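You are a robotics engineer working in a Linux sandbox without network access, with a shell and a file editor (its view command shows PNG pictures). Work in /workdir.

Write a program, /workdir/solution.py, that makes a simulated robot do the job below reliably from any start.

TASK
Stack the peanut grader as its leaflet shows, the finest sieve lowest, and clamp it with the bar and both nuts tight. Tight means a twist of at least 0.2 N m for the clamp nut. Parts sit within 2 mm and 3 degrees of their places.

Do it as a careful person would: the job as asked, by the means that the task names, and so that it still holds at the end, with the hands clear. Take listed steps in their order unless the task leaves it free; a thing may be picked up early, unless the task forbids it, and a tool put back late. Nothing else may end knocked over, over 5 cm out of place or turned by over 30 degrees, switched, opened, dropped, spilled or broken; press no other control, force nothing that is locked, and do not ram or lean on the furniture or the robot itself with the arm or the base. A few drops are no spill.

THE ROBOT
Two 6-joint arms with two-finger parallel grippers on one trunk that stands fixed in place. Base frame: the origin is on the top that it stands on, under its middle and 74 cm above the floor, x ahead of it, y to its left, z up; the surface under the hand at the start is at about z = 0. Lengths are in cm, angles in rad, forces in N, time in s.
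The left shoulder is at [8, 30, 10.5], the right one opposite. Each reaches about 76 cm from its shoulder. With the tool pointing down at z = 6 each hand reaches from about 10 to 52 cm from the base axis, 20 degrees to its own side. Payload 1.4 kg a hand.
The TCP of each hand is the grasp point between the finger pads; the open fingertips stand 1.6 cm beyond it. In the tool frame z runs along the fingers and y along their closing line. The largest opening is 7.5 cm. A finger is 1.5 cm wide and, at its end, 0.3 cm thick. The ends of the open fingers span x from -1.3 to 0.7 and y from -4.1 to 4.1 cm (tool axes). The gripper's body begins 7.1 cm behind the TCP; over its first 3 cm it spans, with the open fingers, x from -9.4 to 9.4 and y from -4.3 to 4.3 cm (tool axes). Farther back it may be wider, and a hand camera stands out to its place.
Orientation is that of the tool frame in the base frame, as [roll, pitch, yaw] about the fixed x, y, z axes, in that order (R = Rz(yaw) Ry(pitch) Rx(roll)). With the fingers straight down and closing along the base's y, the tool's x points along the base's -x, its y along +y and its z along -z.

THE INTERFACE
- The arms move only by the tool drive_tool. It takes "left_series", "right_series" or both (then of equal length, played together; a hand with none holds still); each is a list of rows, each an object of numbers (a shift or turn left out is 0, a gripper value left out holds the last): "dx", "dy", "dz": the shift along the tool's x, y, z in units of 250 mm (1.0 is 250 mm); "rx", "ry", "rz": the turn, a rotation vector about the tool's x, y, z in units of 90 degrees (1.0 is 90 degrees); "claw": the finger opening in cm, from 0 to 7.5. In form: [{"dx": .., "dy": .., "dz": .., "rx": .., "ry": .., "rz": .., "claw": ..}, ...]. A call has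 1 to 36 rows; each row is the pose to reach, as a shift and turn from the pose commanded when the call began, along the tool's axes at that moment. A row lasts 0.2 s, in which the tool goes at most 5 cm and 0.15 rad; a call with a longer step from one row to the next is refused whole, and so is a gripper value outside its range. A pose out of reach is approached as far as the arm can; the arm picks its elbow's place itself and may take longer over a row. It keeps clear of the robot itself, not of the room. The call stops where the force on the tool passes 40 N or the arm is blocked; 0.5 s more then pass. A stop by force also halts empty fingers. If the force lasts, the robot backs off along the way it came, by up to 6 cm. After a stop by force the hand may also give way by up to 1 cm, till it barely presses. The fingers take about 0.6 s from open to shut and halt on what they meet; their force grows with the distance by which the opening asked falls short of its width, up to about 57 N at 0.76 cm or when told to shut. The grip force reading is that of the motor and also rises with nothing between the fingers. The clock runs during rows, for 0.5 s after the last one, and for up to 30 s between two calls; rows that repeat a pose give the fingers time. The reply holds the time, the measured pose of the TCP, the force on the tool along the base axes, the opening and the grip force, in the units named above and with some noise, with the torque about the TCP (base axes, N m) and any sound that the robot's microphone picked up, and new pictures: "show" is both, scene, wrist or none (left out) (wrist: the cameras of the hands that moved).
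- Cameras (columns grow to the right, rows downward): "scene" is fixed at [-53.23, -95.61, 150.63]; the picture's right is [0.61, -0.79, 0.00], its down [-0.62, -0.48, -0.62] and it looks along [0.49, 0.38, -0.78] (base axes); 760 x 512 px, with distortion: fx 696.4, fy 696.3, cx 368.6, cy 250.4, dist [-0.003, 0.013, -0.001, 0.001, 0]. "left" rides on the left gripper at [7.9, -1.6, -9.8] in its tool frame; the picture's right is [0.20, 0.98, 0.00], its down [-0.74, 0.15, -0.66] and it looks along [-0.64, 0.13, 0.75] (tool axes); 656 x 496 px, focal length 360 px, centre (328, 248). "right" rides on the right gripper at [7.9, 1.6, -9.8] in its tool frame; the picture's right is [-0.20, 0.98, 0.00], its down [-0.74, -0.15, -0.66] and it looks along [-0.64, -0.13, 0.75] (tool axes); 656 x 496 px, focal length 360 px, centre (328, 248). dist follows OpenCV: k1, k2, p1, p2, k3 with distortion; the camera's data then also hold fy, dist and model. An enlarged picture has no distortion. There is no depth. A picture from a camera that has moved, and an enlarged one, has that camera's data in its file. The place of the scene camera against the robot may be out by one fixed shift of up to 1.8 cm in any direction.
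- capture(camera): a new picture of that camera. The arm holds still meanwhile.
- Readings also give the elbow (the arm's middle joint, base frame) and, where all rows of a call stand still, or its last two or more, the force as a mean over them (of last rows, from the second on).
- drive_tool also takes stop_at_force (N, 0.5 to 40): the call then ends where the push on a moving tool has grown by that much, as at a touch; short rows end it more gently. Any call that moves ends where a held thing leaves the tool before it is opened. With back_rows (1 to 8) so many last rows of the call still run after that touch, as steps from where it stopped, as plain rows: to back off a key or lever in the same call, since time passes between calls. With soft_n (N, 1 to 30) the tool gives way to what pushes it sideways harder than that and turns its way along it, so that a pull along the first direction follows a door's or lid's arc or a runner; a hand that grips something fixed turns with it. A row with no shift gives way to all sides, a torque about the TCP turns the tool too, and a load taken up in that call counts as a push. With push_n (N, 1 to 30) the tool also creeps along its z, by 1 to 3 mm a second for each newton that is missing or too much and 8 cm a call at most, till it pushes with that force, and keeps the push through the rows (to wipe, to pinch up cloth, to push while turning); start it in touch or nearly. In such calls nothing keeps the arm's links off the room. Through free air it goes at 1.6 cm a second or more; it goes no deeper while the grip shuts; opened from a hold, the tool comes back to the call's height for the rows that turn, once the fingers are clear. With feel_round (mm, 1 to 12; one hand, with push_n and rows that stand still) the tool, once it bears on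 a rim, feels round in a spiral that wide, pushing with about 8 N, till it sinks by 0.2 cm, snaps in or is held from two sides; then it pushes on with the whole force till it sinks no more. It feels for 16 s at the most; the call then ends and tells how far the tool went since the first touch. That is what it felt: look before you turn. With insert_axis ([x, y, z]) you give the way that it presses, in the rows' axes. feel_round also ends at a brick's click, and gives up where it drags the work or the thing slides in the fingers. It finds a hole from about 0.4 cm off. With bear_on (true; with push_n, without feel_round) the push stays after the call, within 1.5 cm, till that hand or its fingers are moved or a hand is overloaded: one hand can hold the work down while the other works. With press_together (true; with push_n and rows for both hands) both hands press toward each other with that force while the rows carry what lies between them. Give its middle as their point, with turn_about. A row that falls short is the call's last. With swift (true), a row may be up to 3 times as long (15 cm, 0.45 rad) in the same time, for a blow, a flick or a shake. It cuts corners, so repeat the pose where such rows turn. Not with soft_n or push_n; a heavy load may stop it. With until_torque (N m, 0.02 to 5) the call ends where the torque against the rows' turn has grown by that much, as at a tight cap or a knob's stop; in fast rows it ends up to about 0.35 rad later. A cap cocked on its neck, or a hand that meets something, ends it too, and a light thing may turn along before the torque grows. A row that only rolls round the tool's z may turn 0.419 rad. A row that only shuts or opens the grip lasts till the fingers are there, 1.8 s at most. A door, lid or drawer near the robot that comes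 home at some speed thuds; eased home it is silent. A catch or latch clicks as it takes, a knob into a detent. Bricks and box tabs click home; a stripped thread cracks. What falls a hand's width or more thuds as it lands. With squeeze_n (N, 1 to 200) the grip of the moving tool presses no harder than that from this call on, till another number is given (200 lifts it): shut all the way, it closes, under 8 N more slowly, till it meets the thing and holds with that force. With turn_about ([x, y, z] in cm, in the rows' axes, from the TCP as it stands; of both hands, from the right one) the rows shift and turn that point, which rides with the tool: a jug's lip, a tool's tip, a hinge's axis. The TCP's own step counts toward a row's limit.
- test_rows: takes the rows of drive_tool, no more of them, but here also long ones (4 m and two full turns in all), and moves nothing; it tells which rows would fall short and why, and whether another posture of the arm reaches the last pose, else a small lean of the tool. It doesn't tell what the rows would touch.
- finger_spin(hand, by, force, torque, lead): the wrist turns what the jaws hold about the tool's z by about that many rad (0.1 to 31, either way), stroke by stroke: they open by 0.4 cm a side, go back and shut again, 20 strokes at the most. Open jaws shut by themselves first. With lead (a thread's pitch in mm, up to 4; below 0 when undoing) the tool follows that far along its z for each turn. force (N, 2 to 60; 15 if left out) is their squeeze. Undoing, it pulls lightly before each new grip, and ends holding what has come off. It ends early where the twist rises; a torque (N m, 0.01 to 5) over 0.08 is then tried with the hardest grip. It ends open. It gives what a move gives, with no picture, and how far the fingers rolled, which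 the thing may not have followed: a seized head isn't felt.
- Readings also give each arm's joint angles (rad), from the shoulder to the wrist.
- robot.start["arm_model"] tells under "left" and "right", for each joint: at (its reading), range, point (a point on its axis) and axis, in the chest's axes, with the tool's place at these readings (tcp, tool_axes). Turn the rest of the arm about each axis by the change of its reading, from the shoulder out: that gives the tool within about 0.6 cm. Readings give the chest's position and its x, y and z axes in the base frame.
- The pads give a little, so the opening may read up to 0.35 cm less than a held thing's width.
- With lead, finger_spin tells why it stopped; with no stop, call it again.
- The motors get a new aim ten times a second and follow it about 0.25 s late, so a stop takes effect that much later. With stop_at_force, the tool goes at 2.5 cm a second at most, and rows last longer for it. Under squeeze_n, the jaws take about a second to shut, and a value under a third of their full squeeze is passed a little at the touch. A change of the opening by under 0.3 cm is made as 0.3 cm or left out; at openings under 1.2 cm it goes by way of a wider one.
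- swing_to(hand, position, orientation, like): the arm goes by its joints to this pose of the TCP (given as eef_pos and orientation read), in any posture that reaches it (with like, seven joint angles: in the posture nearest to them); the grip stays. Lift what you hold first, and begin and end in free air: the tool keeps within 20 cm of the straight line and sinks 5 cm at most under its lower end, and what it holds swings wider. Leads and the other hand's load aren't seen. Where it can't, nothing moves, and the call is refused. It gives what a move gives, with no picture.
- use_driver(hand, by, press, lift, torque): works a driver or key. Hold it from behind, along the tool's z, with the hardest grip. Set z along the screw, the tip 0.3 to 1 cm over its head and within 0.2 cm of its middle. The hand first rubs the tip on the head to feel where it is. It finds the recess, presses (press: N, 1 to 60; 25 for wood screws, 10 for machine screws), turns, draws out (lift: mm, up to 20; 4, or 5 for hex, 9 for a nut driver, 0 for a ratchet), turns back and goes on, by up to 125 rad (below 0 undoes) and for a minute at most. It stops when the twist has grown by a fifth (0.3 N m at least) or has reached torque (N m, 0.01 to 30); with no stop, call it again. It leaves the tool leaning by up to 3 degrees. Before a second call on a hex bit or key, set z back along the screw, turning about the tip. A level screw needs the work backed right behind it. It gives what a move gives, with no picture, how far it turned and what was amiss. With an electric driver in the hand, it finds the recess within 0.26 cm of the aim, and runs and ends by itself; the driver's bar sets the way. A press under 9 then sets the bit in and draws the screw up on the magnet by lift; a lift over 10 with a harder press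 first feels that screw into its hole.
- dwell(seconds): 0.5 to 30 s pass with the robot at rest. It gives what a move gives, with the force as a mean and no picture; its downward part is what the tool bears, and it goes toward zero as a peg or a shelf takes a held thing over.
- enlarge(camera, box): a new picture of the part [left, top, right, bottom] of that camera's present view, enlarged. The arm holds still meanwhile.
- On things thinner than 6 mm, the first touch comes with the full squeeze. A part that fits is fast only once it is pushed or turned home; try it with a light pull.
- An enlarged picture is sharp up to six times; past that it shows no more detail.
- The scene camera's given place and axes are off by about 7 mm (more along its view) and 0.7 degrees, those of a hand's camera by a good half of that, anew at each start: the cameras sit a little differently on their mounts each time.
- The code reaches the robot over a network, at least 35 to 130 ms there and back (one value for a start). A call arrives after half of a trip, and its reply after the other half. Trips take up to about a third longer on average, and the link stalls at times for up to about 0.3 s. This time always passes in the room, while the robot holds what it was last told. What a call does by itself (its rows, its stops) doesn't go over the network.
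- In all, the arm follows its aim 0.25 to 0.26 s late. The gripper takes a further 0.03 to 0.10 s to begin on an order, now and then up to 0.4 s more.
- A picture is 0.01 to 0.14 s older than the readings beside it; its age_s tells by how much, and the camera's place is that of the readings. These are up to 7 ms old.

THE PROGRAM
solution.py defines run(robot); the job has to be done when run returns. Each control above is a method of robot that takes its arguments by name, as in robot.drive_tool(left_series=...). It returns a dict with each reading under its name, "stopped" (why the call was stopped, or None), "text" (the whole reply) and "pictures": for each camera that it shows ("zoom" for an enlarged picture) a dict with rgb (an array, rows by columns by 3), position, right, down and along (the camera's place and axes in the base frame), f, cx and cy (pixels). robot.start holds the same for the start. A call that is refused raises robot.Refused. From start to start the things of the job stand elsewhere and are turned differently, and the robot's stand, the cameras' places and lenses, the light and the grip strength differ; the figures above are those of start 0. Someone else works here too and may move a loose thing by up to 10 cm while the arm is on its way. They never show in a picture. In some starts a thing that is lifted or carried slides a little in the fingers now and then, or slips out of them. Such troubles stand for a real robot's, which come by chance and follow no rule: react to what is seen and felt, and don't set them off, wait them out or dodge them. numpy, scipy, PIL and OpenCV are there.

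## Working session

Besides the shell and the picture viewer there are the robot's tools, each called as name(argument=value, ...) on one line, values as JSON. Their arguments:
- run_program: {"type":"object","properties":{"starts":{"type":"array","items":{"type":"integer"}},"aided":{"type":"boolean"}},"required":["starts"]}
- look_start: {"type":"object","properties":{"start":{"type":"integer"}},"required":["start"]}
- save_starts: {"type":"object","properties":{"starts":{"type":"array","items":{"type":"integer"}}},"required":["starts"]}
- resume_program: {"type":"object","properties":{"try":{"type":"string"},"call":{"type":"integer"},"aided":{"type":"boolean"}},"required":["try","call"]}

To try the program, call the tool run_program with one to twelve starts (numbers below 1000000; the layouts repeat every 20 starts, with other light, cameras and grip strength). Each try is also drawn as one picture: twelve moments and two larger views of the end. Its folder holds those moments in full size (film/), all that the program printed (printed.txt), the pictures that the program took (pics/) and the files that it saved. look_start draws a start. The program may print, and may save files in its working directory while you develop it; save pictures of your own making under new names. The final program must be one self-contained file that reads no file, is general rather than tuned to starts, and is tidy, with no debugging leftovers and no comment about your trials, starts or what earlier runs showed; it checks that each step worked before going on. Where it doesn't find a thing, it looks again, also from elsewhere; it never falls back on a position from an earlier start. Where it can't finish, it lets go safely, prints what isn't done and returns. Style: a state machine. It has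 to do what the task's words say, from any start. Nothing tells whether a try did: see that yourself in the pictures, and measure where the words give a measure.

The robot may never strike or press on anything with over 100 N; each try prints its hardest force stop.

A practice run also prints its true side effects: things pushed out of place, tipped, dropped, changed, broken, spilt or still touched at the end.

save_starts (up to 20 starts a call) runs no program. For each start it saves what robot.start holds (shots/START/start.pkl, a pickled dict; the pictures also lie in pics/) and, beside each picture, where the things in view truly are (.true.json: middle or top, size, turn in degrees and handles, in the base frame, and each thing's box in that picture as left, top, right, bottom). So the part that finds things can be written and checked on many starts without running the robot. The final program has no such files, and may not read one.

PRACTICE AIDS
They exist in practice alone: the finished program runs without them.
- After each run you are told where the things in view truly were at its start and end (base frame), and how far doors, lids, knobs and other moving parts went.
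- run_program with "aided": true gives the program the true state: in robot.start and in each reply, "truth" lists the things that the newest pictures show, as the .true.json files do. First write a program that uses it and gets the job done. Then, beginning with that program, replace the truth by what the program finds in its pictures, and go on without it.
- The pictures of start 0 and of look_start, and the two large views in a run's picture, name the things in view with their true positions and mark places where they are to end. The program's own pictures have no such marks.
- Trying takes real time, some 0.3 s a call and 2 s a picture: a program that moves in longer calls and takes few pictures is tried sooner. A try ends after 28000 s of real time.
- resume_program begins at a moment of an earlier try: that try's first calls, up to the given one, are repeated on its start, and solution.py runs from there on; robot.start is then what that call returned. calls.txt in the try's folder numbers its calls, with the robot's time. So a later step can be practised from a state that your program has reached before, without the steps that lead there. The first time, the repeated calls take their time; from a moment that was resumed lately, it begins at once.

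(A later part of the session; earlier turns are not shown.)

```bash
cd /workdir; cat src/70_eyes.py
```

```text
# ---------------------------------------------------------------------------------------------------
# Finding and measuring things

WORK_MIDDLE, WORK_HALF = (35.0, 0.0), (28.0, 49.0)


def is_sound(fit, matched=0.45, seen=0.2):
    return fit.matched > matched and fit.seen > seen and fit.evidence > 0.55 * fit.seen


def best_of(fits):
    return max(fits, key=lambda fit: fit.merit, default=None)


class Eyes:
    """Keeps the world's things up to date from the three cameras."""

    def __init__(self, robot, world):
        self.robot, self.world = robot, world
        self.calibration = Calibration(world)
        picture = robot.start["pictures"]["scene"]
        self.scene_camera, self.scene_gains = camera_pose(picture), white_balance(picture["rgb"])
        self.empty_places = []

    def scene_shot(self, picture):
        shot = Shot(picture, self.scene_camera, self.scene_gains)
        for arm in self.world.arms.values():
            shot.blank_balls(arm_balls(arm.hand, arm.joints + arm.offsets, arm.opening))
        return shot

    def overview(self, count=2):
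        """The work area from the scene camera, put together from count by count enlarged pictures."""
        whole = self.robot.start["pictures"]["scene"]
        size = np.array(whole["rgb"].shape[1::-1])
        corners = np.column_stack(grid([6, 62], self.middle()[1] + np.array([-50, 50]), [0, 5]))
        pixels = np.clip(Shot(whole, self.scene_camera, self.scene_gains).pixels(corners), 0, size)
        span = size * np.clip((np.ptp(pixels, axis=0) / size).max(), 0.4, 1)
        first, tile = np.clip((pixels.min(0) + pixels.max(0) - span) / 2, 0, size - span), span / count
        tiles = [[self.robot.enlarge(camera="scene", box=np.r_[corner, corner + tile].tolist())["pictures"]["zoom"]
                  for corner in (first + tile * [column, row] for column in range(count))] for row in range(count)]
        rgb = np.vstack([np.hstack([picture["rgb"] for picture in row]) for row in tiles])
        return self.scene_shot(tiles[0][0] | {"rgb": rgb})

    def middle(self):
        return self.world.things["board"][:2, 3] if "board" in self.world.things else WORK_MIDDLE

    def calibrate_mount(self, arm, picture):
        shapes = {"fingers": finger_shape(arm.opening)}
        shot = arm.shot(picture, masked=False)
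        fit = locate(shot, {"fingers": arm.tool}, ["fingers"], spread(0.45, 0.45, 0.7, 0.7), shapes=shapes)
        if fit.matched > 0.5:
            self.calibration.observe(shot, lambda state: self.calibration.tool(shot, state), fit)

    def guess_stand(self, shot):
        """A first idea of board and stand from the scene camera; tells how clear the stand was."""
        things = self.world.things
        things.pop("stand", None)
        fit = None
        for name, middle, half, z in (("board", WORK_MIDDLE, (14, 35), 0), ("stand", None, (14, 28), BOARD_TOP)):
            guesses = scan(shot, things, name, middle or self.middle(), half, z)
            fit = best_of(locate(shot, things | {name: frame}, [name], spread(1.2, 0.01, 0.2, 4)) for frame in guesses)
            if fit is None:
                raise Trouble(f"the {name} is not in sight")
            things[name] = fit.frame
        self.calibration.reset_stand(fit.frame, 2.5, 4 * DEG)
        return fit

    def see_stand(self, shot):
        """Find the stand, with what is built on it, where it is expected."""
        scene = self.world.things | self.carried(shot.arm)
        names = [name for name in ["stand"] + self.world.built
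                 if name not in NUTS and shot.shows(apply(scene[name], SHAPES[name].edges[0][:, :3])).mean() > 0.2]
        if "stand" not in names:
            scene["posts"], names = scene.pop("stand"), ["posts"] + names
        fit = locate(shot, scene, names, 2 * self.calibration.doubt(shot) + spread(0.1, 0.05, 0.2, 0.4))
        return fit if is_sound(fit, seen=0.1) else None

    def seek_stand(self, shot):
        """Look for the stand all round the place where it was thought to be."""
        things, calibration = self.world.things, self.calibration
        names = ["stand"] + self.world.built
        fits = []
        for guess in [things["stand"]] + scan(shot, {}, "stand", things["stand"][:2, 3], (14, 14), BOARD_TOP):
            guess = flat(*guess[:3, 3], bearing(things["stand"][:3, 0]) + wrap(offset(things["stand"], guess)[5], np.pi))
            scene = {name: guess @ inverse(things["stand"]) @ things[name] for name in names}
            for doubt in (spread(1.5, 1.2, 2.5, 5), spread(0.7, 0.7, 2, 3)):
                fits.append(locate(shot, scene | self.carried(shot.arm), names, doubt))
                scene = {name: fits[-1].frame @ inverse(scene["stand"]) @ scene[name] for name in names}
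        fit = best_of(fits)
        if not is_sound(fit, 0.55):
            return None
        step = offset(things["stand"], fit.frame)
        if step @ np.linalg.solve(calibration.doubt(shot) + fit.covariance, step) > 30:
            calibration.reset_stand(fit.frame, 3.0, 5 * DEG)
        return fit

    def learn_stand(self, shot, seek=True):
        """Take the stand from a hand camera's shot; gives its pose as that shot shows it, or None."""
        fit = self.see_stand(shot) or (self.seek_stand(shot) if seek else None)
        if fit is None:
            return None
        arm, mount = shot.arm, shot.arm.mount
        self.calibration.observe(shot, self.calibration.stand, fit)
        if arm.load is not None:
            arm.load.frame = arm.mount @ inverse(mount) @ arm.load.frame
        old, shot.camera = shot.camera, self.calibration.camera(shot, self.calibration.state)
        return shot.camera @ inverse(old) @ fit.frame

    def refine_board(self, shots, doubt):
        things = self.world.things
        for shot in shots:
            fit = locate(shot, things, ["board"], doubt + spread(0.2, 0.15, 0.15, 0.3))
            if is_sound(fit, 0.4, 0.03):
                things["board"], doubt = flat(*fit.frame[:2, 3], 0, bearing(fit.frame[:3, 0])), fit.covariance

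    def align_scene_camera(self, shot):
        """Correct the scene camera's pose by board and stand, which the hands have measured."""
        for doubt in (spread(2.5, 1.0, 0.8, 1.5), spread(0.6, 0.6, 0.5, 0.5)):
            fit = locate(shot, self.world.things, ["board", "stand"], doubt)
            if is_sound(fit, 0.3):
                self.scene_camera = shot.camera = self.world.things["board"] @ inverse(fit.frame) @ shot.camera

    @staticmethod
    def carried(arm):
        return {} if arm.load is None else {arm.load.name: arm.tool @ arm.load.frame}

    def edge_gap(self, frame):
        """How far inside the board's edge a place lies."""
        x, y, _ = apply(inverse(self.world.things["board"]), frame[:3, 3])
        return min(38 - abs(x), 17 - abs(y))

    def resting(self, name, frame, doubt=1.5):
        """The poses in which a thing may lie at about this place: flat, or leaning on the board's edge."""
        shape, board, gap = SHAPES[name], self.world.things["board"], self.edge_gap(frame)
        x, y, yaw = *frame[:2, 3], bearing(frame[:3, 0])
        poses = [flat(x, y, BOARD_TOP if gap > -1 else 0, yaw)]
        if -shape.radius < gap < doubt and name not in NUTS:
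            along, across, _ = apply(inverse(board), frame[:3, 3])
            out = board[:3, 0] * np.sign(along) if 38 - abs(along) < 17 - abs(across) else board[:3, 1] * np.sign(across)
            out = out if shape.round else frame[:3, 0] * np.sign(out @ frame[:3, 0])
            poses.append(pose(upright(UP + 0.2 * out) @ turn(2, yaw), [x, y, 0.19 * shape.radius if shape.round else 1.1]))
        return poses

    def search(self, name, shots, middle=None, half=WORK_HALF):
        """The best fit of a loose part in some shots, or None."""
        others = {other: frame for other, frame in self.world.things.items() if other != name}
        middle = (WORK_MIDDLE[0], self.middle()[1]) if middle is None else middle
        fits = []
        for shot in shots:
            eye = shot.camera[:3, 3]
            for guess in scan(shot, others, name, middle, half, 1.0, 3):
                for frame in self.resting(name, guess):
                    slide = (guess[:3, 3] - eye) * (frame[2, 3] - guess[2, 3]) / (guess[2, 3] - eye[2])
                    doubt = spread(0.2 + 0.1 * SHAPES[name].radius, 0.2, 1 + 3 * (slant(frame) > 0), 0.01 if SHAPES[name].round else 4)
                    fits.append(locate(shot, others | {name: shifted(frame, slide * [1, 1, 0])}, [name], doubt))
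        return best_of(fit for fit in fits if is_sound(fit, 0.3, 0.3) and self.is_open_place(name, fit.frame))

    def spot(self, name, shots, middle=None, half=WORK_HALF):
        """Search shots for a loose part and note its place; gives whether it was found."""
        self.world.things.pop(name, None)
        fit = self.search(name, shots, middle, half)
        if fit is not None:
            self.world.things[name] = fit.frame
        return fit is not None

    def tumbled(self, name, shot, middle, half, heights=(1.0,)):
        """The best fit of a part that may lie in any way, or None."""
        others = {other: frame for other, frame in self.world.things.items() if other != name}
        size = SHAPES[name].radius
        fits = []
        for z in heights:
            for frame in scan(shot, others, name, middle, half, z, 10, tumbled=True):
                for doubt in (spread(0.2 * size, 0.2 * size, 10, 10), spread(0.07 * size, 0.07 * size, 4, 4)):
                    pivot = pose(frame[:3, :3], centre_of(name, frame))
                    fit = locate(shot, others | {name: frame}, [name], doubt, pivot)
                    fit.frame = frame = fit.frame @ inverse(pivot) @ frame
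                fits.append(fit)
        return best_of(fit for fit in fits if is_sound(fit, 0.5, 0.3) and self.is_open_place(name, fit.frame))

    def review(self, shot):
        """Follow up loose parts that the shot no longer shows in their places; gives whether any had moved."""
        things, moved = self.world.things, False
        for name in PARTS:
            if name in self.world.built or name not in things or things[name][2, 3] > 2 * BOARD_TOP:
                continue
            old = locate(shot, things, [name], spread(0.7, 0.3, 1, 0.01 if SHAPES[name].round else 3))
            if old.seen > 0.5 and not is_sound(old, 0.6):
                new = self.search(name, [shot], things[name][:2, 3], (14, 14))
                if new is not None and is_sound(new, 0.6) and new.merit > old.merit + 0.6:
                    things[name], moved = new.frame, True
        return moved

    def is_open_place(self, name, frame):
        """Whether a part can lie here: not in the place of another, and not where a close look showed none."""
        shape, centre = SHAPES[name], centre_of(name, frame)
        if any(SHAPES[other].height == shape.height and norm(place - centre) < 2 for other, place in self.empty_places):
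            return False
        return centre[2] > -1 and all(norm(centre_of(other, at) - centre) > min(2.2, 0.45 * shape.radius + 0.9)
                                      for other, at in self.world.things.items()
                                      if other in PARTS and other != name and SHAPES[other].radius == shape.radius)

    def measure(self, name, shot):
        """A close look at a part before it is gripped; gives whether it is there."""
        things, shape = self.world.things, SHAPES[name]
        frame = things[name]
        yaw = 0.01 if shape.round and slant(frame) < TUMBLED else 4

        def near(guess):
            return locate(shot, things | {name: guess}, [name], spread(0.7, 0.3, 1 if slant(guess) < 2 * DEG else 4, yaw))

        fit = near(frame)
        if frame[2, 3] < 2 * BOARD_TOP and slant(frame) < TUMBLED and self.edge_gap(frame) < shape.radius + 1:
            rests = self.resting(name, fit.frame, 0.6) if is_sound(fit, 0.55) else self.resting(name, frame)
            fits = [near(rest) for rest in rests] + [fit] * (slant(fit.frame) < 4 * DEG or len(rests) > 1)
            fit = best_of(fits)
        if not is_sound(fit, 0.55, 0.4):
            fit = best_of([fit, locate(shot, things, [name], spread(1.3, 0.8, 7, yaw))])
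        if name in NUTS and not is_sound(fit, 0.8, 0.4):
            fit = best_of(each for each in (fit, self.tumbled(name, shot, frame[:2, 3], (7, 7))) if each is not None)
        if is_sound(fit, 0.45, 0.3):
            things[name] = fit.frame
        return is_sound(fit, 0.45, 0.3)

    def in_hand(self, arm, shot):
        """Measure how the load lies in the fingers; gives whether it was seen there."""
        name = arm.load.name
        tool = shot.camera @ inverse(arm.mount)
        frame = tool @ clamped(arm.load)
        grip = pose(frame[:3, :3], apply(tool, np.array([0, 0, 0.8])))
        axes = np.kron(np.eye(2), tool[:3, :3])
        fits = []
        for scale in (0.3, 1, 3, 4, 5, 6, 7)[not arm.load.measured:]:
            slack = np.array([0.15, 0.02, 0.15, 0.4 * DEG, 1.8 * DEG, 0.4 * DEG]) * scale + [0, 0.02, 0, 0.4 * DEG, 0, 0.4 * DEG]
            fits.append(locate(shot, self.world.things | {name: frame}, [name], axes @ np.diag(slack ** 2) @ axes.T, grip))
            if is_sound(fits[-1], 0.7 if scale >= 1 else 0.78):
                break
        fit = best_of(fits)
        if is_sound(fit):
            arm.load = Load(name, inverse(tool) @ fit.frame @ inverse(grip) @ frame, True)
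        return is_sound(fit)

    def placed(self, name, shot, stand, expected):
        """A part's pose on the stand, in the stand's axes, from a shot that shows the stand at that pose; or None."""
        change = stand @ inverse(self.world.things["stand"])
        scene = {other: change @ frame for other, frame in self.world.things.items()} | {name: stand @ expected}
        yaw = 0.01 if SHAPES[name].round else 2
        fit = locate(shot, scene, [name], spread(0.2, 0.2, 1.5, yaw))
        if not is_sound(fit, 0.7):
            fit = best_of([fit, locate(shot, scene, [name], spread(0.6, 0.6, 5, 3 * yaw))])
        return inverse(stand) @ fit.frame if is_sound(fit, 0.45) else None
```

```bash
cd /workdir; cat src/80_job.py | head -330
```

```text
# ---------------------------------------------------------------------------------------------------
# The job, as a state machine: each state is a method that gives the next state

NESTING = RING_HEIGHT - SKIRT
NUT_SEAT = SHOULDER + BAR_HEIGHT
NUT_SQUEEZES = (30, 42, SQUEEZE)
SLIP_TWIST, TIGHT_TWIST, LEAST_TWIST = 0.16, 0.36, 0.27
MOST_TROUBLES, MOST_SETBACKS, MOST_STROKES = 25, 14, 150
WIDTHS = {"lid": (2.2, 3.0), "bar": (1.9, 2.7), **{name: (2.2, 3.1) for name in NUTS},
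          **{name: (0.12, 0.9) for name in STACK[:-1]}}


@dataclass
class Spin:
    """How the turning of a nut stands.

    Idles are the twists read at the ends of easy strokes; drift is how the nut seems to move along a stroke.
    """
    stroke: Stroke
    idles: list = None
    nut: np.ndarray = None
    drift: np.ndarray = None
    count: int = 0
    slips: int = 0


class Job:
    def __init__(self, robot):
        self.robot = robot
        self.world = World()
        self.world.arms = {hand: Arm(robot, hand) for hand in SIDE}
        self.eyes = Eyes(robot, self.world)
        self.shots = []
        self.name = None
        self.plan = None
        self.tight = []
        self.setbacks = {}
        self.calibrated = False
        self.target = None
        self.trouble = None
        self.troubles = 0
        self.last_seen = None
        self.spin = None
        self.strokes = 0

    def work(self):
        state = self.survey
        while state is not None:
            try:
                state = state()
            except (Trouble, self.robot.Refused) as trouble:
                self.trouble, state = trouble, self.recover

    # ----- shared moves

    def travel(self, arm, goal, want=2.5):
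        self.make_way(arm)
        arm.follow(self.world.route(arm, goal, want))

    def is_parked(self, arm):
        return norm(offset(arm.tool, rest_pose(self.world, arm))[:3]) < 6

    def park(self, arm):
        if not self.is_parked(arm):
            arm.follow(self.world.route(arm, rest_pose(self.world, arm), 3.0))

    def park_both(self):
        for arm in sorted(self.world.arms.values(), key=lambda arm: abs(arm.tool[1, 3])):
            self.park(arm)

    def make_way(self, arm):
        for other in self.world.arms.values():
            if other is not arm:
                self.park(other)

    def view(self, arm, target, nearest, farthest, merit):
        """Take a picture of a point from the pose that merit likes best; None if the arm can't see it."""
        self.make_way(arm)
        tools = view_poses(self.world, arm, target, nearest, farthest, arm.opening)
        if len(tools) == 0:
            return None
        self.travel(arm, tools[np.argmax(merit(tools))], 3.0)
        return arm.look()

    # ----- getting to know the place

    def survey(self):
        """Find board and stand roughly, and lift the hands above the posts."""
        eyes, pictures = self.eyes, self.robot.start["pictures"]
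        for arm in self.world.arms.values():
            eyes.calibrate_mount(arm, pictures[arm.hand])
        eyes.guess_stand(eyes.scene_shot(pictures["scene"]))
        seen = False
        for arm in self.world.arms.values():
            if norm(arm.tool[:2, 3] - self.world.things["stand"][:2, 3]) < 24:
                seen |= eyes.learn_stand(arm.shot(pictures[arm.hand])) is not None
        for arm in self.world.arms.values():
            arm.open(2.0)
            arm.follow(self.world.route(arm, rest_pose(self.world, arm, 26.0), ROOMY))
        if not seen:
            eyes.guess_stand(eyes.overview())
        return self.calibrate

    def calibrate(self):
        """Let each hand's camera see the stand from several sides, till its joint offsets are known."""
        things = self.world.things
        for arm in self.world.arms.values():
            used = []

            def merit(tools):
                joints = joints_for(arm.hand, tools)
                fresh = np.min([norm(joints - old) for old in used] + [np.full(len(tools), 1.3)], axis=0)
                return fresh - 0.15 * norm(joints - arm.joints) - 9 * (len(used) < 1) * (tools[:, 2, 3] < 24)

            for _ in range(9):
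                shot = self.view(arm, things["stand"][:3, 3] + 4 * UP, 22, 38, merit)
                if shot is not None and self.eyes.learn_stand(shot) is not None:
                    used.append(shot.joints)
                    self.shots.append(shot)
                if len(used) == 4:
                    break
            else:
                raise Trouble(f"the {arm.hand} camera does not find the stand")
        self.calibrated = True
        return self.take_stock

    def take_stock(self):
        """Find the board exactly, and every part that the pictures so far and an overview show."""
        eyes = self.eyes
        self.park_both()
        for shot in self.shots:
            shot.camera = eyes.calibration.camera(shot, eyes.calibration.state)
        eyes.refine_board(self.shots, spread(2.5, 0.01, 0.01, 1.5))
        overview = eyes.overview()
        eyes.align_scene_camera(overview)
        for name in SIEVES + ("lid", "pan", "bar") + NUTS:
            eyes.spot(name, [overview] + self.shots)
        self.shots = []
        return self.choose

    # ----- picking a part up

    def choose(self):
        """Take up the first piece of the job that is not done yet."""
        for self.name in PARTS:
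            if self.name not in self.world.built:
                self.park_both()
                self.eyes.review(self.eyes.overview(1))
                return self.reach if self.name in self.world.things else self.find
            if self.name in NUTS and self.name not in self.tight:
                return self.take_nut
        return self.finish

    def find(self):
        """Look for the part where it was last, then in an overview, then with the hands' cameras everywhere."""
        eyes, name = self.eyes, self.name
        self.world.things.pop(name, None)
        place, self.last_seen = self.last_seen, None
        if place is not None and self.examine(place):
            return self.reach
        self.park_both()
        overview = eyes.overview()
        eyes.review(overview)
        flat_fit = eyes.search(name, [overview])
        if flat_fit is not None and is_sound(flat_fit, 0.6):
            self.world.things[name] = flat_fit.frame
            return self.reach
        fits = [eyes.tumbled(name, overview, (WORK_MIDDLE[0], eyes.middle()[1]), WORK_HALF), flat_fit]
        sweep = apply(self.world.things["board"], vector(*grid([-36, -18, 0, 18, 36], [-15, 15]), 0))
        for target in [fit.frame[:3, 3] for fit in fits if fit is not None] + list(sweep[np.argsort(sweep[:, 1])]):
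            if self.examine(target):
                return self.reach
        eyes.empty_places = []
        raise Trouble(f"the {name} is nowhere to be seen")

    def examine(self, place):
        """Look down on a place with a hand's camera; gives whether the part was found about there."""
        world, name = self.world, self.name
        heights = [1.0, 3.0]
        if norm(place[:2] - world.things["stand"][:2, 3]) < 10 and world.built:
            heights.append(world.things[world.built[-1]][2, 3] + 2.5)
        target = np.r_[place[:2], 0.4 * heights[-1]]
        for arm in sorted(world.arms.values(), key=lambda arm: norm(target - arm_base(arm.hand))):
            shot = self.view(arm, target, 22, 32, lambda tools: -(tools @ arm.mount)[:, 2, 2] + RANDOM.uniform(0, 0.15, len(tools)))
            if shot is not None:
                fit = self.eyes.tumbled(name, shot, place[:2], (21, 21), heights)
                if fit is not None:
                    world.things[name] = fit.frame
                    return True
        return False

    def seats(self):
        """The poses in which the part may end, in the stand's axes."""
        things, name = self.world.things, self.name
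        if name in STACK:
            level = STACK.index(name)
            below = apply(inverse(things["stand"]), things[STACK[level - 1] if level else "stand"][:3, 3])
            return [flat(*0.5 * below[:2], PLATE_TOP + NESTING * level)]
        if name == "bar":
            return [flat(0, 0, SHOULDER)]
        taken = [apply(inverse(things["stand"]), things[nut][:3, 3])[0] for nut in NUTS if nut in self.world.built]
        return [flat(x, 0, NUT_SEAT) for x in (POST_X, -POST_X) if all(x * other < 0 for other in taken)]

    def grip(self):
        plan = self.plan
        frame, heading = self.world.things[plan.name], plan.heading
        if slant(frame) > TUMBLED:
            return tumbled_grip(frame, heading, plan.lean)
        if plan.name == "bar":
            headings = headings_for("bar", frame, 5)
            heading = headings[np.abs(wrap(headings - heading)).argmin()]
        return grip_pose(plan.name, frame, heading, plan.lean, plan.side)

    def reach(self):
        """Choose a grip, go above it and look whether the part lies as thought."""
        world, name = self.world, self.name
        stand, thought = world.things["stand"], world.things[name]
        self.park_both()
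        if slant(thought) < TUMBLED:
            plan = plan_transfer(world, name, [stand @ seat for seat in self.seats()])
        elif name in NUTS:
            plan = plan_righting(world, name)
        else:
            raise Trouble(f"the {name} has fallen over")
        self.plan, plan.goal = plan, inverse(stand) @ plan.goal
        plan.arm.open(grip_opening(name))
        self.travel(plan.arm, shifted(self.grip(), HOVER * UP))
        shot = plan.arm.look()
        if not self.eyes.measure(name, shot):
            self.eyes.empty_places.append((name, centre_of(name, thought)))
            self.note_setback()
            return self.reach if self.eyes.spot(name, [shot], thought[:2, 3], (14, 14)) else self.find
        self.eyes.review(shot)
        frame = world.things[name]
        rooms = world.clearance(plan.arm, shifted(self.grip(), DESCENT), grip_opening(name), touch=world.bearers(frame) | {name})
        if norm(frame[:3, 3] - thought[:3, 3]) > 1.5 or frame[:3, 2] @ thought[:3, 2] < np.cos(20 * DEG) or rooms.min() < 0:
            self.note_setback()
            return self.reach
        return self.grasp

    def grasp(self):
        """Close the fingers on the part, lift it and see how it lies in them."""
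        world, name, arm = self.world, self.name, self.plan.arm
        grip = self.grip()
        arm.line(shifted(grip, 3.2 * UP))
        arm.settle(shifted(grip, 3.2 * UP), 0.15, 2)
        if not self.eyes.measure(name, arm.look()) or norm(offset(grip, self.grip())[:3]) > 1:
            raise Trouble(f"the {name} has moved")
        grip = self.grip()
        arm.follow(through(arm.tool, shifted(grip, np.outer([2.4, 0.3, 0], UP)), 0.8))
        arm.shut(NUT_SQUEEZES[0] if name in NUTS else SQUEEZE)
        if not self.holds(arm):
            raise Trouble(f"the fingers missed the {name}")
        arm.load = Load(name, inverse(grip) @ world.things.pop(name))
        arm.line(shifted(arm.tool, (HOVER - 2) * UP))
        if not (self.holds(arm) and self.eyes.in_hand(arm, arm.look())):
            raise Trouble(f"the {name} is not in the hand")
        return self.carry

    def holds(self, arm):
        least, most = WIDTHS[self.name]
        return least < arm.opening < most

    # ----- putting it in its place

    def seat_tool(self, stand):
        return tool_for(self.plan.arm.load, stand @ self.plan.goal, self.plan.hold)

    def sight(self, sure=True):
        """Measure load and stand in one picture; gives the step from the load to its goal."""
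        arm = self.plan.arm
        shot = arm.look()
        if not (self.holds(arm) and self.eyes.in_hand(arm, shot)):
            raise Trouble(f"the {self.name} is not in the hand")
        stand = self.eyes.learn_stand(shot, sure)
        if stand is None and sure:
            raise Trouble("the stand is out of sight")
        self.target = self.seat_tool(self.world.things["stand"] if stand is None else stand)
        return offset(arm.tool @ arm.load.frame, self.target @ arm.load.frame)

    def carry(self):
        """Bring the part to where its way in begins."""
        world, plan, arm = self.world, self.plan, self.plan.arm
        stand = world.things["stand"]
        goal = stand @ plan.goal
        if plan.final and plan.name in NUTS:
            stroke = best_stroke(world, [arm], [plan.lean], shifted(goal, UP))
            self.spin, plan.hold = Spin(stroke), inverse(goal) @ stroke.tools(goal)[0]
        self.target = self.seat_tool(stand)
        shifts = approach(plan.name, arm.hand, self.target, plan.side, stand) if plan.final else np.outer([2.5, 0], UP)
        self.travel(arm, shifted(self.target, shifts[0]), 2.0)
        if not plan.final and plan.goal[2, 3] < SHOULDER / 2:
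            return self.set_down
        self.sight(sure=False)
        if plan.final and plan.name in STACK:
            arm.follow(through(arm.tool, shifted(self.target, shifts[:-1]), 2.0))
        return self.align

    def gap(self):
        """How far above its goal the load first meets something."""
        if not self.plan.final:
            return 0.0
        return SKIRT if self.name in STACK else POST_TOP - self.plan.goal[2, 3]

    def align(self):
        """Hover just above the goal till the picture shows the part square over it, or the bar beside it."""
        arm, name = self.plan.arm, self.name
        on_studs = self.plan.final and name not in STACK
        hover = (self.gap() + 0.45) * UP + (on_studs and name == "bar") * beside(arm.hand, self.target)
        tolerance = 0.07 if on_studs and name in NUTS else 0.12
        for attempt in range(7):
            error = self.sight() + np.r_[hover, 0, 0, 0]
            if norm(error[:2]) < tolerance + 0.015 * attempt and abs(error[2]) < 0.25 and norm(error[3:]) < 1.2 * DEG:
                break
            if norm(error[:3]) > 0.4:
                arm.line(shifted(self.target, hover), 0.6)
            arm.settle(shifted(self.target, hover), 0.05, 5)
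        return self.lower if not on_studs else self.thread if name == "bar" else self.start_nut

    def lower(self):
        """Bring the part down onto its seat and check that it got there."""
        arm = self.plan.arm
        arm.line(shifted(self.target, -0.3 * UP), 0.3, free=False)
        self.eyes.calibration.loosen(0.05, 0.3 * DEG)
        if self.plan.final:
            self.plan.goal = flat(0, 0, self.plan.goal[2, 3])
        error = self.sight()
        if error[2] < -0.25:
            return self.try_again(error)
        if self.name in STACK[1:] and norm(error[:2]) > 0.08:
```

```bash
cd /workdir; cat src/80_job.py | tail -n +331; cat src/90_run.py
```

```text
            return self.centre
        arm.relax()
        return self.release

    def centre(self):
        """Hold a part that has gone in just off its seat, and bring it onto the stand's axis."""
        arm = self.plan.arm
        arm.line(shifted(self.target, 0.2 * UP), 0.3, free=False)
        for attempt in range(4):
            arm.settle(shifted(self.target, 0.2 * UP), 0.05, 5)
            error = self.sight()
            if norm(error[:2]) < 0.07 + 0.015 * attempt and error[2] > -0.4:
                return self.release
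        if error[2] < -0.4:
            return self.try_again(error)
        return self.release

    def try_again(self, error):
        """Lift a part that did not go in clear of its seat."""
        self.note_setback()
        rise = self.gap() + 0.5 + error[2] + SHAPES[self.name].radius * norm(error[3:5])
        self.plan.arm.line(shifted(self.plan.arm.tool, max(rise, 0.5) * UP), 0.5)
        return self.align

    def thread(self):
        """Move the bar over the studs and let it down in steps, as long as both its ends follow."""
        arm, gap = self.plan.arm, self.gap()
        for _ in range(3):
            above = shifted(self.target, (gap + 0.45) * UP)
            if norm(offset(arm.tool, above)[:3]) > 0.4:
                arm.line(above, 0.6)
            arm.settle(above, 0.05, 6)
            error = self.sight(sure=False)
            if norm(error[:2]) + POST_X * abs(error[5]) < 0.13:
                break
        self.eyes.calibration.loosen(0.05, 0.3 * DEG)
        for height in (gap - 0.55, gap - 1.1, 0.6, 0.0):
            arm.line(shifted(self.target, height * UP), 0.2, free=False)
            error = self.sight(sure=False)
            if POST_X * norm(error[3:5]) - error[2] > max(height, 0.2) + 0.4:
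                return self.try_again(error)
        arm.relax()
        return self.release

    def set_down(self):
        self.plan.arm.line(shifted(self.target, -0.4 * UP), 0.6, free=False)
        self.plan.arm.relax()
        return self.release

    def let_go(self, arm):
        """Open the fingers and lift them off the part."""
        arm.open(release_opening(self.name))
        if arm.load is not None:
            self.world.things[arm.load.name], arm.load = arm.tool @ arm.load.frame, None
        arm.line(shifted(arm.tool, 3.0 * UP), 1.0)

    def release(self):
        """Let go and check how the part sits."""
        world, plan, name, arm = self.world, self.plan, self.name, self.plan.arm
        self.let_go(arm)
        shot = arm.look()
        if not plan.final:
            if slant(plan.goal) > 0.01:
                self.note_setback()
                world.things[name] = flat(*centre_of(name, world.things[name])[:2], BOARD_TOP)
            self.last_seen = world.things[name][:3, 3]
            return self.reach if self.eyes.measure(name, shot) else self.find
        expected = inverse(world.things["stand"]) @ world.things[name]
        seat = plan.goal @ flat(0, 0, (expected[2, 3] - NUT_SEAT) * (name in NUTS), bearing(expected[:3, 0]))
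        stand = self.eyes.learn_stand(shot)
        found = None if stand is None else self.eyes.placed(name, shot, stand, seat)
        if found is None:
            raise Trouble(f"the {name} is not where it was put")
        error = offset(seat, found)
        play = min(0.35, 0.22 + 0.05 * self.setbacks.get(name, 0)) if name in STACK[1:] else 0.35
        if norm(error[:2]) > play or abs(error[2]) > 0.25 or slant(found) > (10 if name in NUTS else 2.3) * DEG:
            world.things[name] = world.things["stand"] @ found
            self.note_setback()
            return self.reach
        world.things[name] = world.things["stand"] @ flat(*found[:2, 3], seat[2, 3], bearing(found[:3, 0]))
        world.built.append(name)
        return self.choose

    def note_setback(self):
        self.setbacks[self.name] = self.setbacks.get(self.name, 0) + 1
        if self.setbacks[self.name] > MOST_SETBACKS:
            raise Trouble(f"the {self.name} gave too much trouble")

    # ----- the nuts

    def start_nut(self):
        """Press the nut onto the stud's tip and, if it sinks onto it, give it its first stroke."""
        arm, stroke = self.plan.arm, self.spin.stroke
        pressed = shifted(self.target, (self.gap() - 0.6) * UP)
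        turning = orbit(pressed, self.target @ arm.load.frame, np.arange(0, stroke.last - stroke.first, -4 * DEG))
        arm.line(pressed, 0.2, free=False)
        arm.follow(turning[:4], free=False)
        self.eyes.calibration.loosen(0.05, 0.3 * DEG)
        error = self.sight()
        if -error[2] > self.gap() - 0.17 or norm(error[:2]) > 0.3:
            return self.try_again(error)
        arm.follow(turning[4:], free=False)
        arm.relax()
        return self.release

    def see_nut(self, arm):
        """The nut's pose on its stud as this hand's camera shows it; a nut that has come off is a trouble."""
        world, name = self.world, self.name
        shot = arm.look()
        stand = self.eyes.learn_stand(shot)
        if stand is None:
            raise Trouble("the stand is out of sight")
        x, _, height = apply(inverse(world.things["stand"]), world.things[name][:3, 3])
        found = self.eyes.placed(name, shot, stand, flat(np.sign(x) * POST_X, 0, height))
        if found is None or norm(found[:2, 3] - [np.sign(x) * POST_X, 0]) > 0.5:
            world.built.remove(name)
            raise Trouble(f"the {name} is not on its stud")
        seat = flat(np.sign(x) * POST_X, 0, max(NUT_SEAT, found[2, 3]))
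        world.things[name] = world.things["stand"] @ seat
        return stand @ seat

    def take_nut(self):
        """Bring the open fingers round the nut and go through a stroke with them, to learn its idle twist."""
        world = self.world
        self.park_both()
        stroke = best_stroke(world, world.arms.values(), LEANS[3:9], world.things[self.name])
        arm = stroke.arm
        arm.open(release_opening(self.name))
        self.travel(arm, shifted(stroke.tools(world.things[self.name])[0], 2.5 * UP), 2.0)
        arm.follow(through(arm.tool, shifted(stroke.tools(self.see_nut(arm))[0], np.outer([2, 0], UP)), 0.8))
        at_first = self.see_nut(arm)
        arm.follow(stroke.tools(at_first))
        idle = arm.twist
        at_last = self.see_nut(arm)
        self.spin = Spin(stroke, [idle], at_first, at_last[:3, 3] - at_first[:3, 3])
        arm.follow(stroke.tools(at_first)[::-1])
        return self.turn_nut

    def turn_nut(self):
        """One stroke. Near the seat it goes in pieces, with a harder grip after each slip, till the twist is enough."""
        spin, arm = self.spin, self.spin.stroke.arm
        self.strokes, spin.count = self.strokes + 1, spin.count + 1
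        if self.strokes > MOST_STROKES:
            self.trouble = f"the {self.name} does not get tight"
            return self.finish
        if spin.count % 3 == 0:
            spin.nut = self.see_nut(arm)
        standing, tools = self.world.things[self.name][2, 3] - BOARD_TOP - NUT_SEAT, spin.stroke.tools(spin.nut)
        tools = shifted(tools, np.outer(np.linspace(0, 1, len(tools)), spin.drift))
        pressed = shifted(tools, -min(0.45, 0.15 + 0.03 * spin.count) * (standing > 0.6) * UP)
        arm.settle(tools[0], 0.15, 3)
        tight, done = False, 0
        while done < len(tools) and not tight:
            if done == 0 or 0 < spin.slips < len(NUT_SQUEEZES):
                arm.shut(NUT_SQUEEZES[min(spin.slips, len(NUT_SQUEEZES) - 1)])
            if not self.holds(arm):
                raise Trouble(f"the fingers missed the {self.name}")
            piece = pressed[done:] if standing > 0.25 else pressed[done:done + 3]
            arm.follow(piece, free=False)
            done, twist = done + len(piece), arm.twist - np.median(spin.idles)
            spin.slips += twist > SLIP_TWIST
            tight = twist > (TIGHT_TWIST if spin.slips < len(NUT_SQUEEZES) + 3 else LEAST_TWIST)
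        if twist < SLIP_TWIST:
            spin.idles.append(arm.twist)
        arm.relax()
        arm.open(release_opening(self.name))
        self.eyes.calibration.loosen(0.03, 0.2 * DEG)
        if not tight:
            arm.follow(tools[::-1])
            return self.turn_nut
        self.see_nut(arm)
        if self.world.things[self.name][2, 3] - BOARD_TOP - NUT_SEAT > 0.2:
            raise Trouble(f"the {self.name} binds above its seat")
        self.tight.append(self.name)
        arm.line(shifted(arm.tool, 2.5 * UP))
        return self.choose

    # ----- troubles, and the end

    def recover(self):
        """After a trouble, go on with what is still held, or clear the hands and look for the part anew."""
        self.troubles += 1
        if self.troubles > MOST_TROUBLES:
            return self.finish if self.troubles < MOST_TROUBLES + 3 else self.report
        if not self.calibrated:
            return self.calibrate if "stand" in self.world.things else self.survey
        self.eyes.calibration.loosen(0.3, 2 * DEG)
        for arm in self.world.arms.values():
            if arm.load is not None and self.holds(arm) and self.eyes.in_hand(arm, arm.look()):
                self.rise(arm)
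                return self.carry
            if arm.load is not None:
                self.last_seen, arm.load = (arm.tool @ arm.load.frame)[:3, 3], None
                arm.open(release_opening(self.name))
                self.rise(arm)
                return self.find
        for arm in self.world.arms.values():
            if self.name is not None and not self.is_parked(arm):
                arm.open(release_opening(self.name))
                self.rise(arm)
        if self.name not in self.world.built and self.name in self.world.things:
            self.last_seen = self.world.things.pop(self.name)[:3, 3]
        return self.choose

    def rise(self, arm):
        """Lift the hand by as much as there is room for."""
        tools = shifted(arm.tool, np.outer(np.arange(0, 4.1, 0.5), UP))
        rooms = self.world.clearance(arm, tools, arm.opening, arm.load)
        count = np.argmin(np.r_[rooms >= min(rooms[0] - 0.3, 0.5), False])
        arm.follow(tools[:count:2], free=False)

    def finish(self):
        """Put down whatever is still held and take the hands clear."""
        for arm in self.world.arms.values():
            if arm.load is not None:
                name, hold = arm.load.name, inverse(arm.load.frame)
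                spots = np.array(free_spots(self.world, name, 20))
                tools = (spots[:, None] @ flat(0, 0, 0, np.arange(24) * np.pi / 12) @ hold).reshape(-1, 4, 4)
                tool = tools[self.world.clearance(arm, shifted(tools, 2.5 * UP), arm.opening, arm.load).argmax()]
                self.travel(arm, shifted(tool, 2.5 * UP), 2.0)
                arm.line(shifted(tool, -0.3 * UP), 0.6, free=False)
                arm.relax()
                self.let_go(arm)
        self.park_both()
        return self.report

    def report(self):
        undone = [f"the {name} is not in its place" for name in PARTS if name not in self.world.built]
        undone += [f"the {name} is not tight" for name in NUTS if name not in self.tight]
        print(f"Not done ({self.trouble}): {'; '.join(undone)}." if undone else "The grader is stacked and clamped.")
def run(robot):
    Job(robot).work()
```

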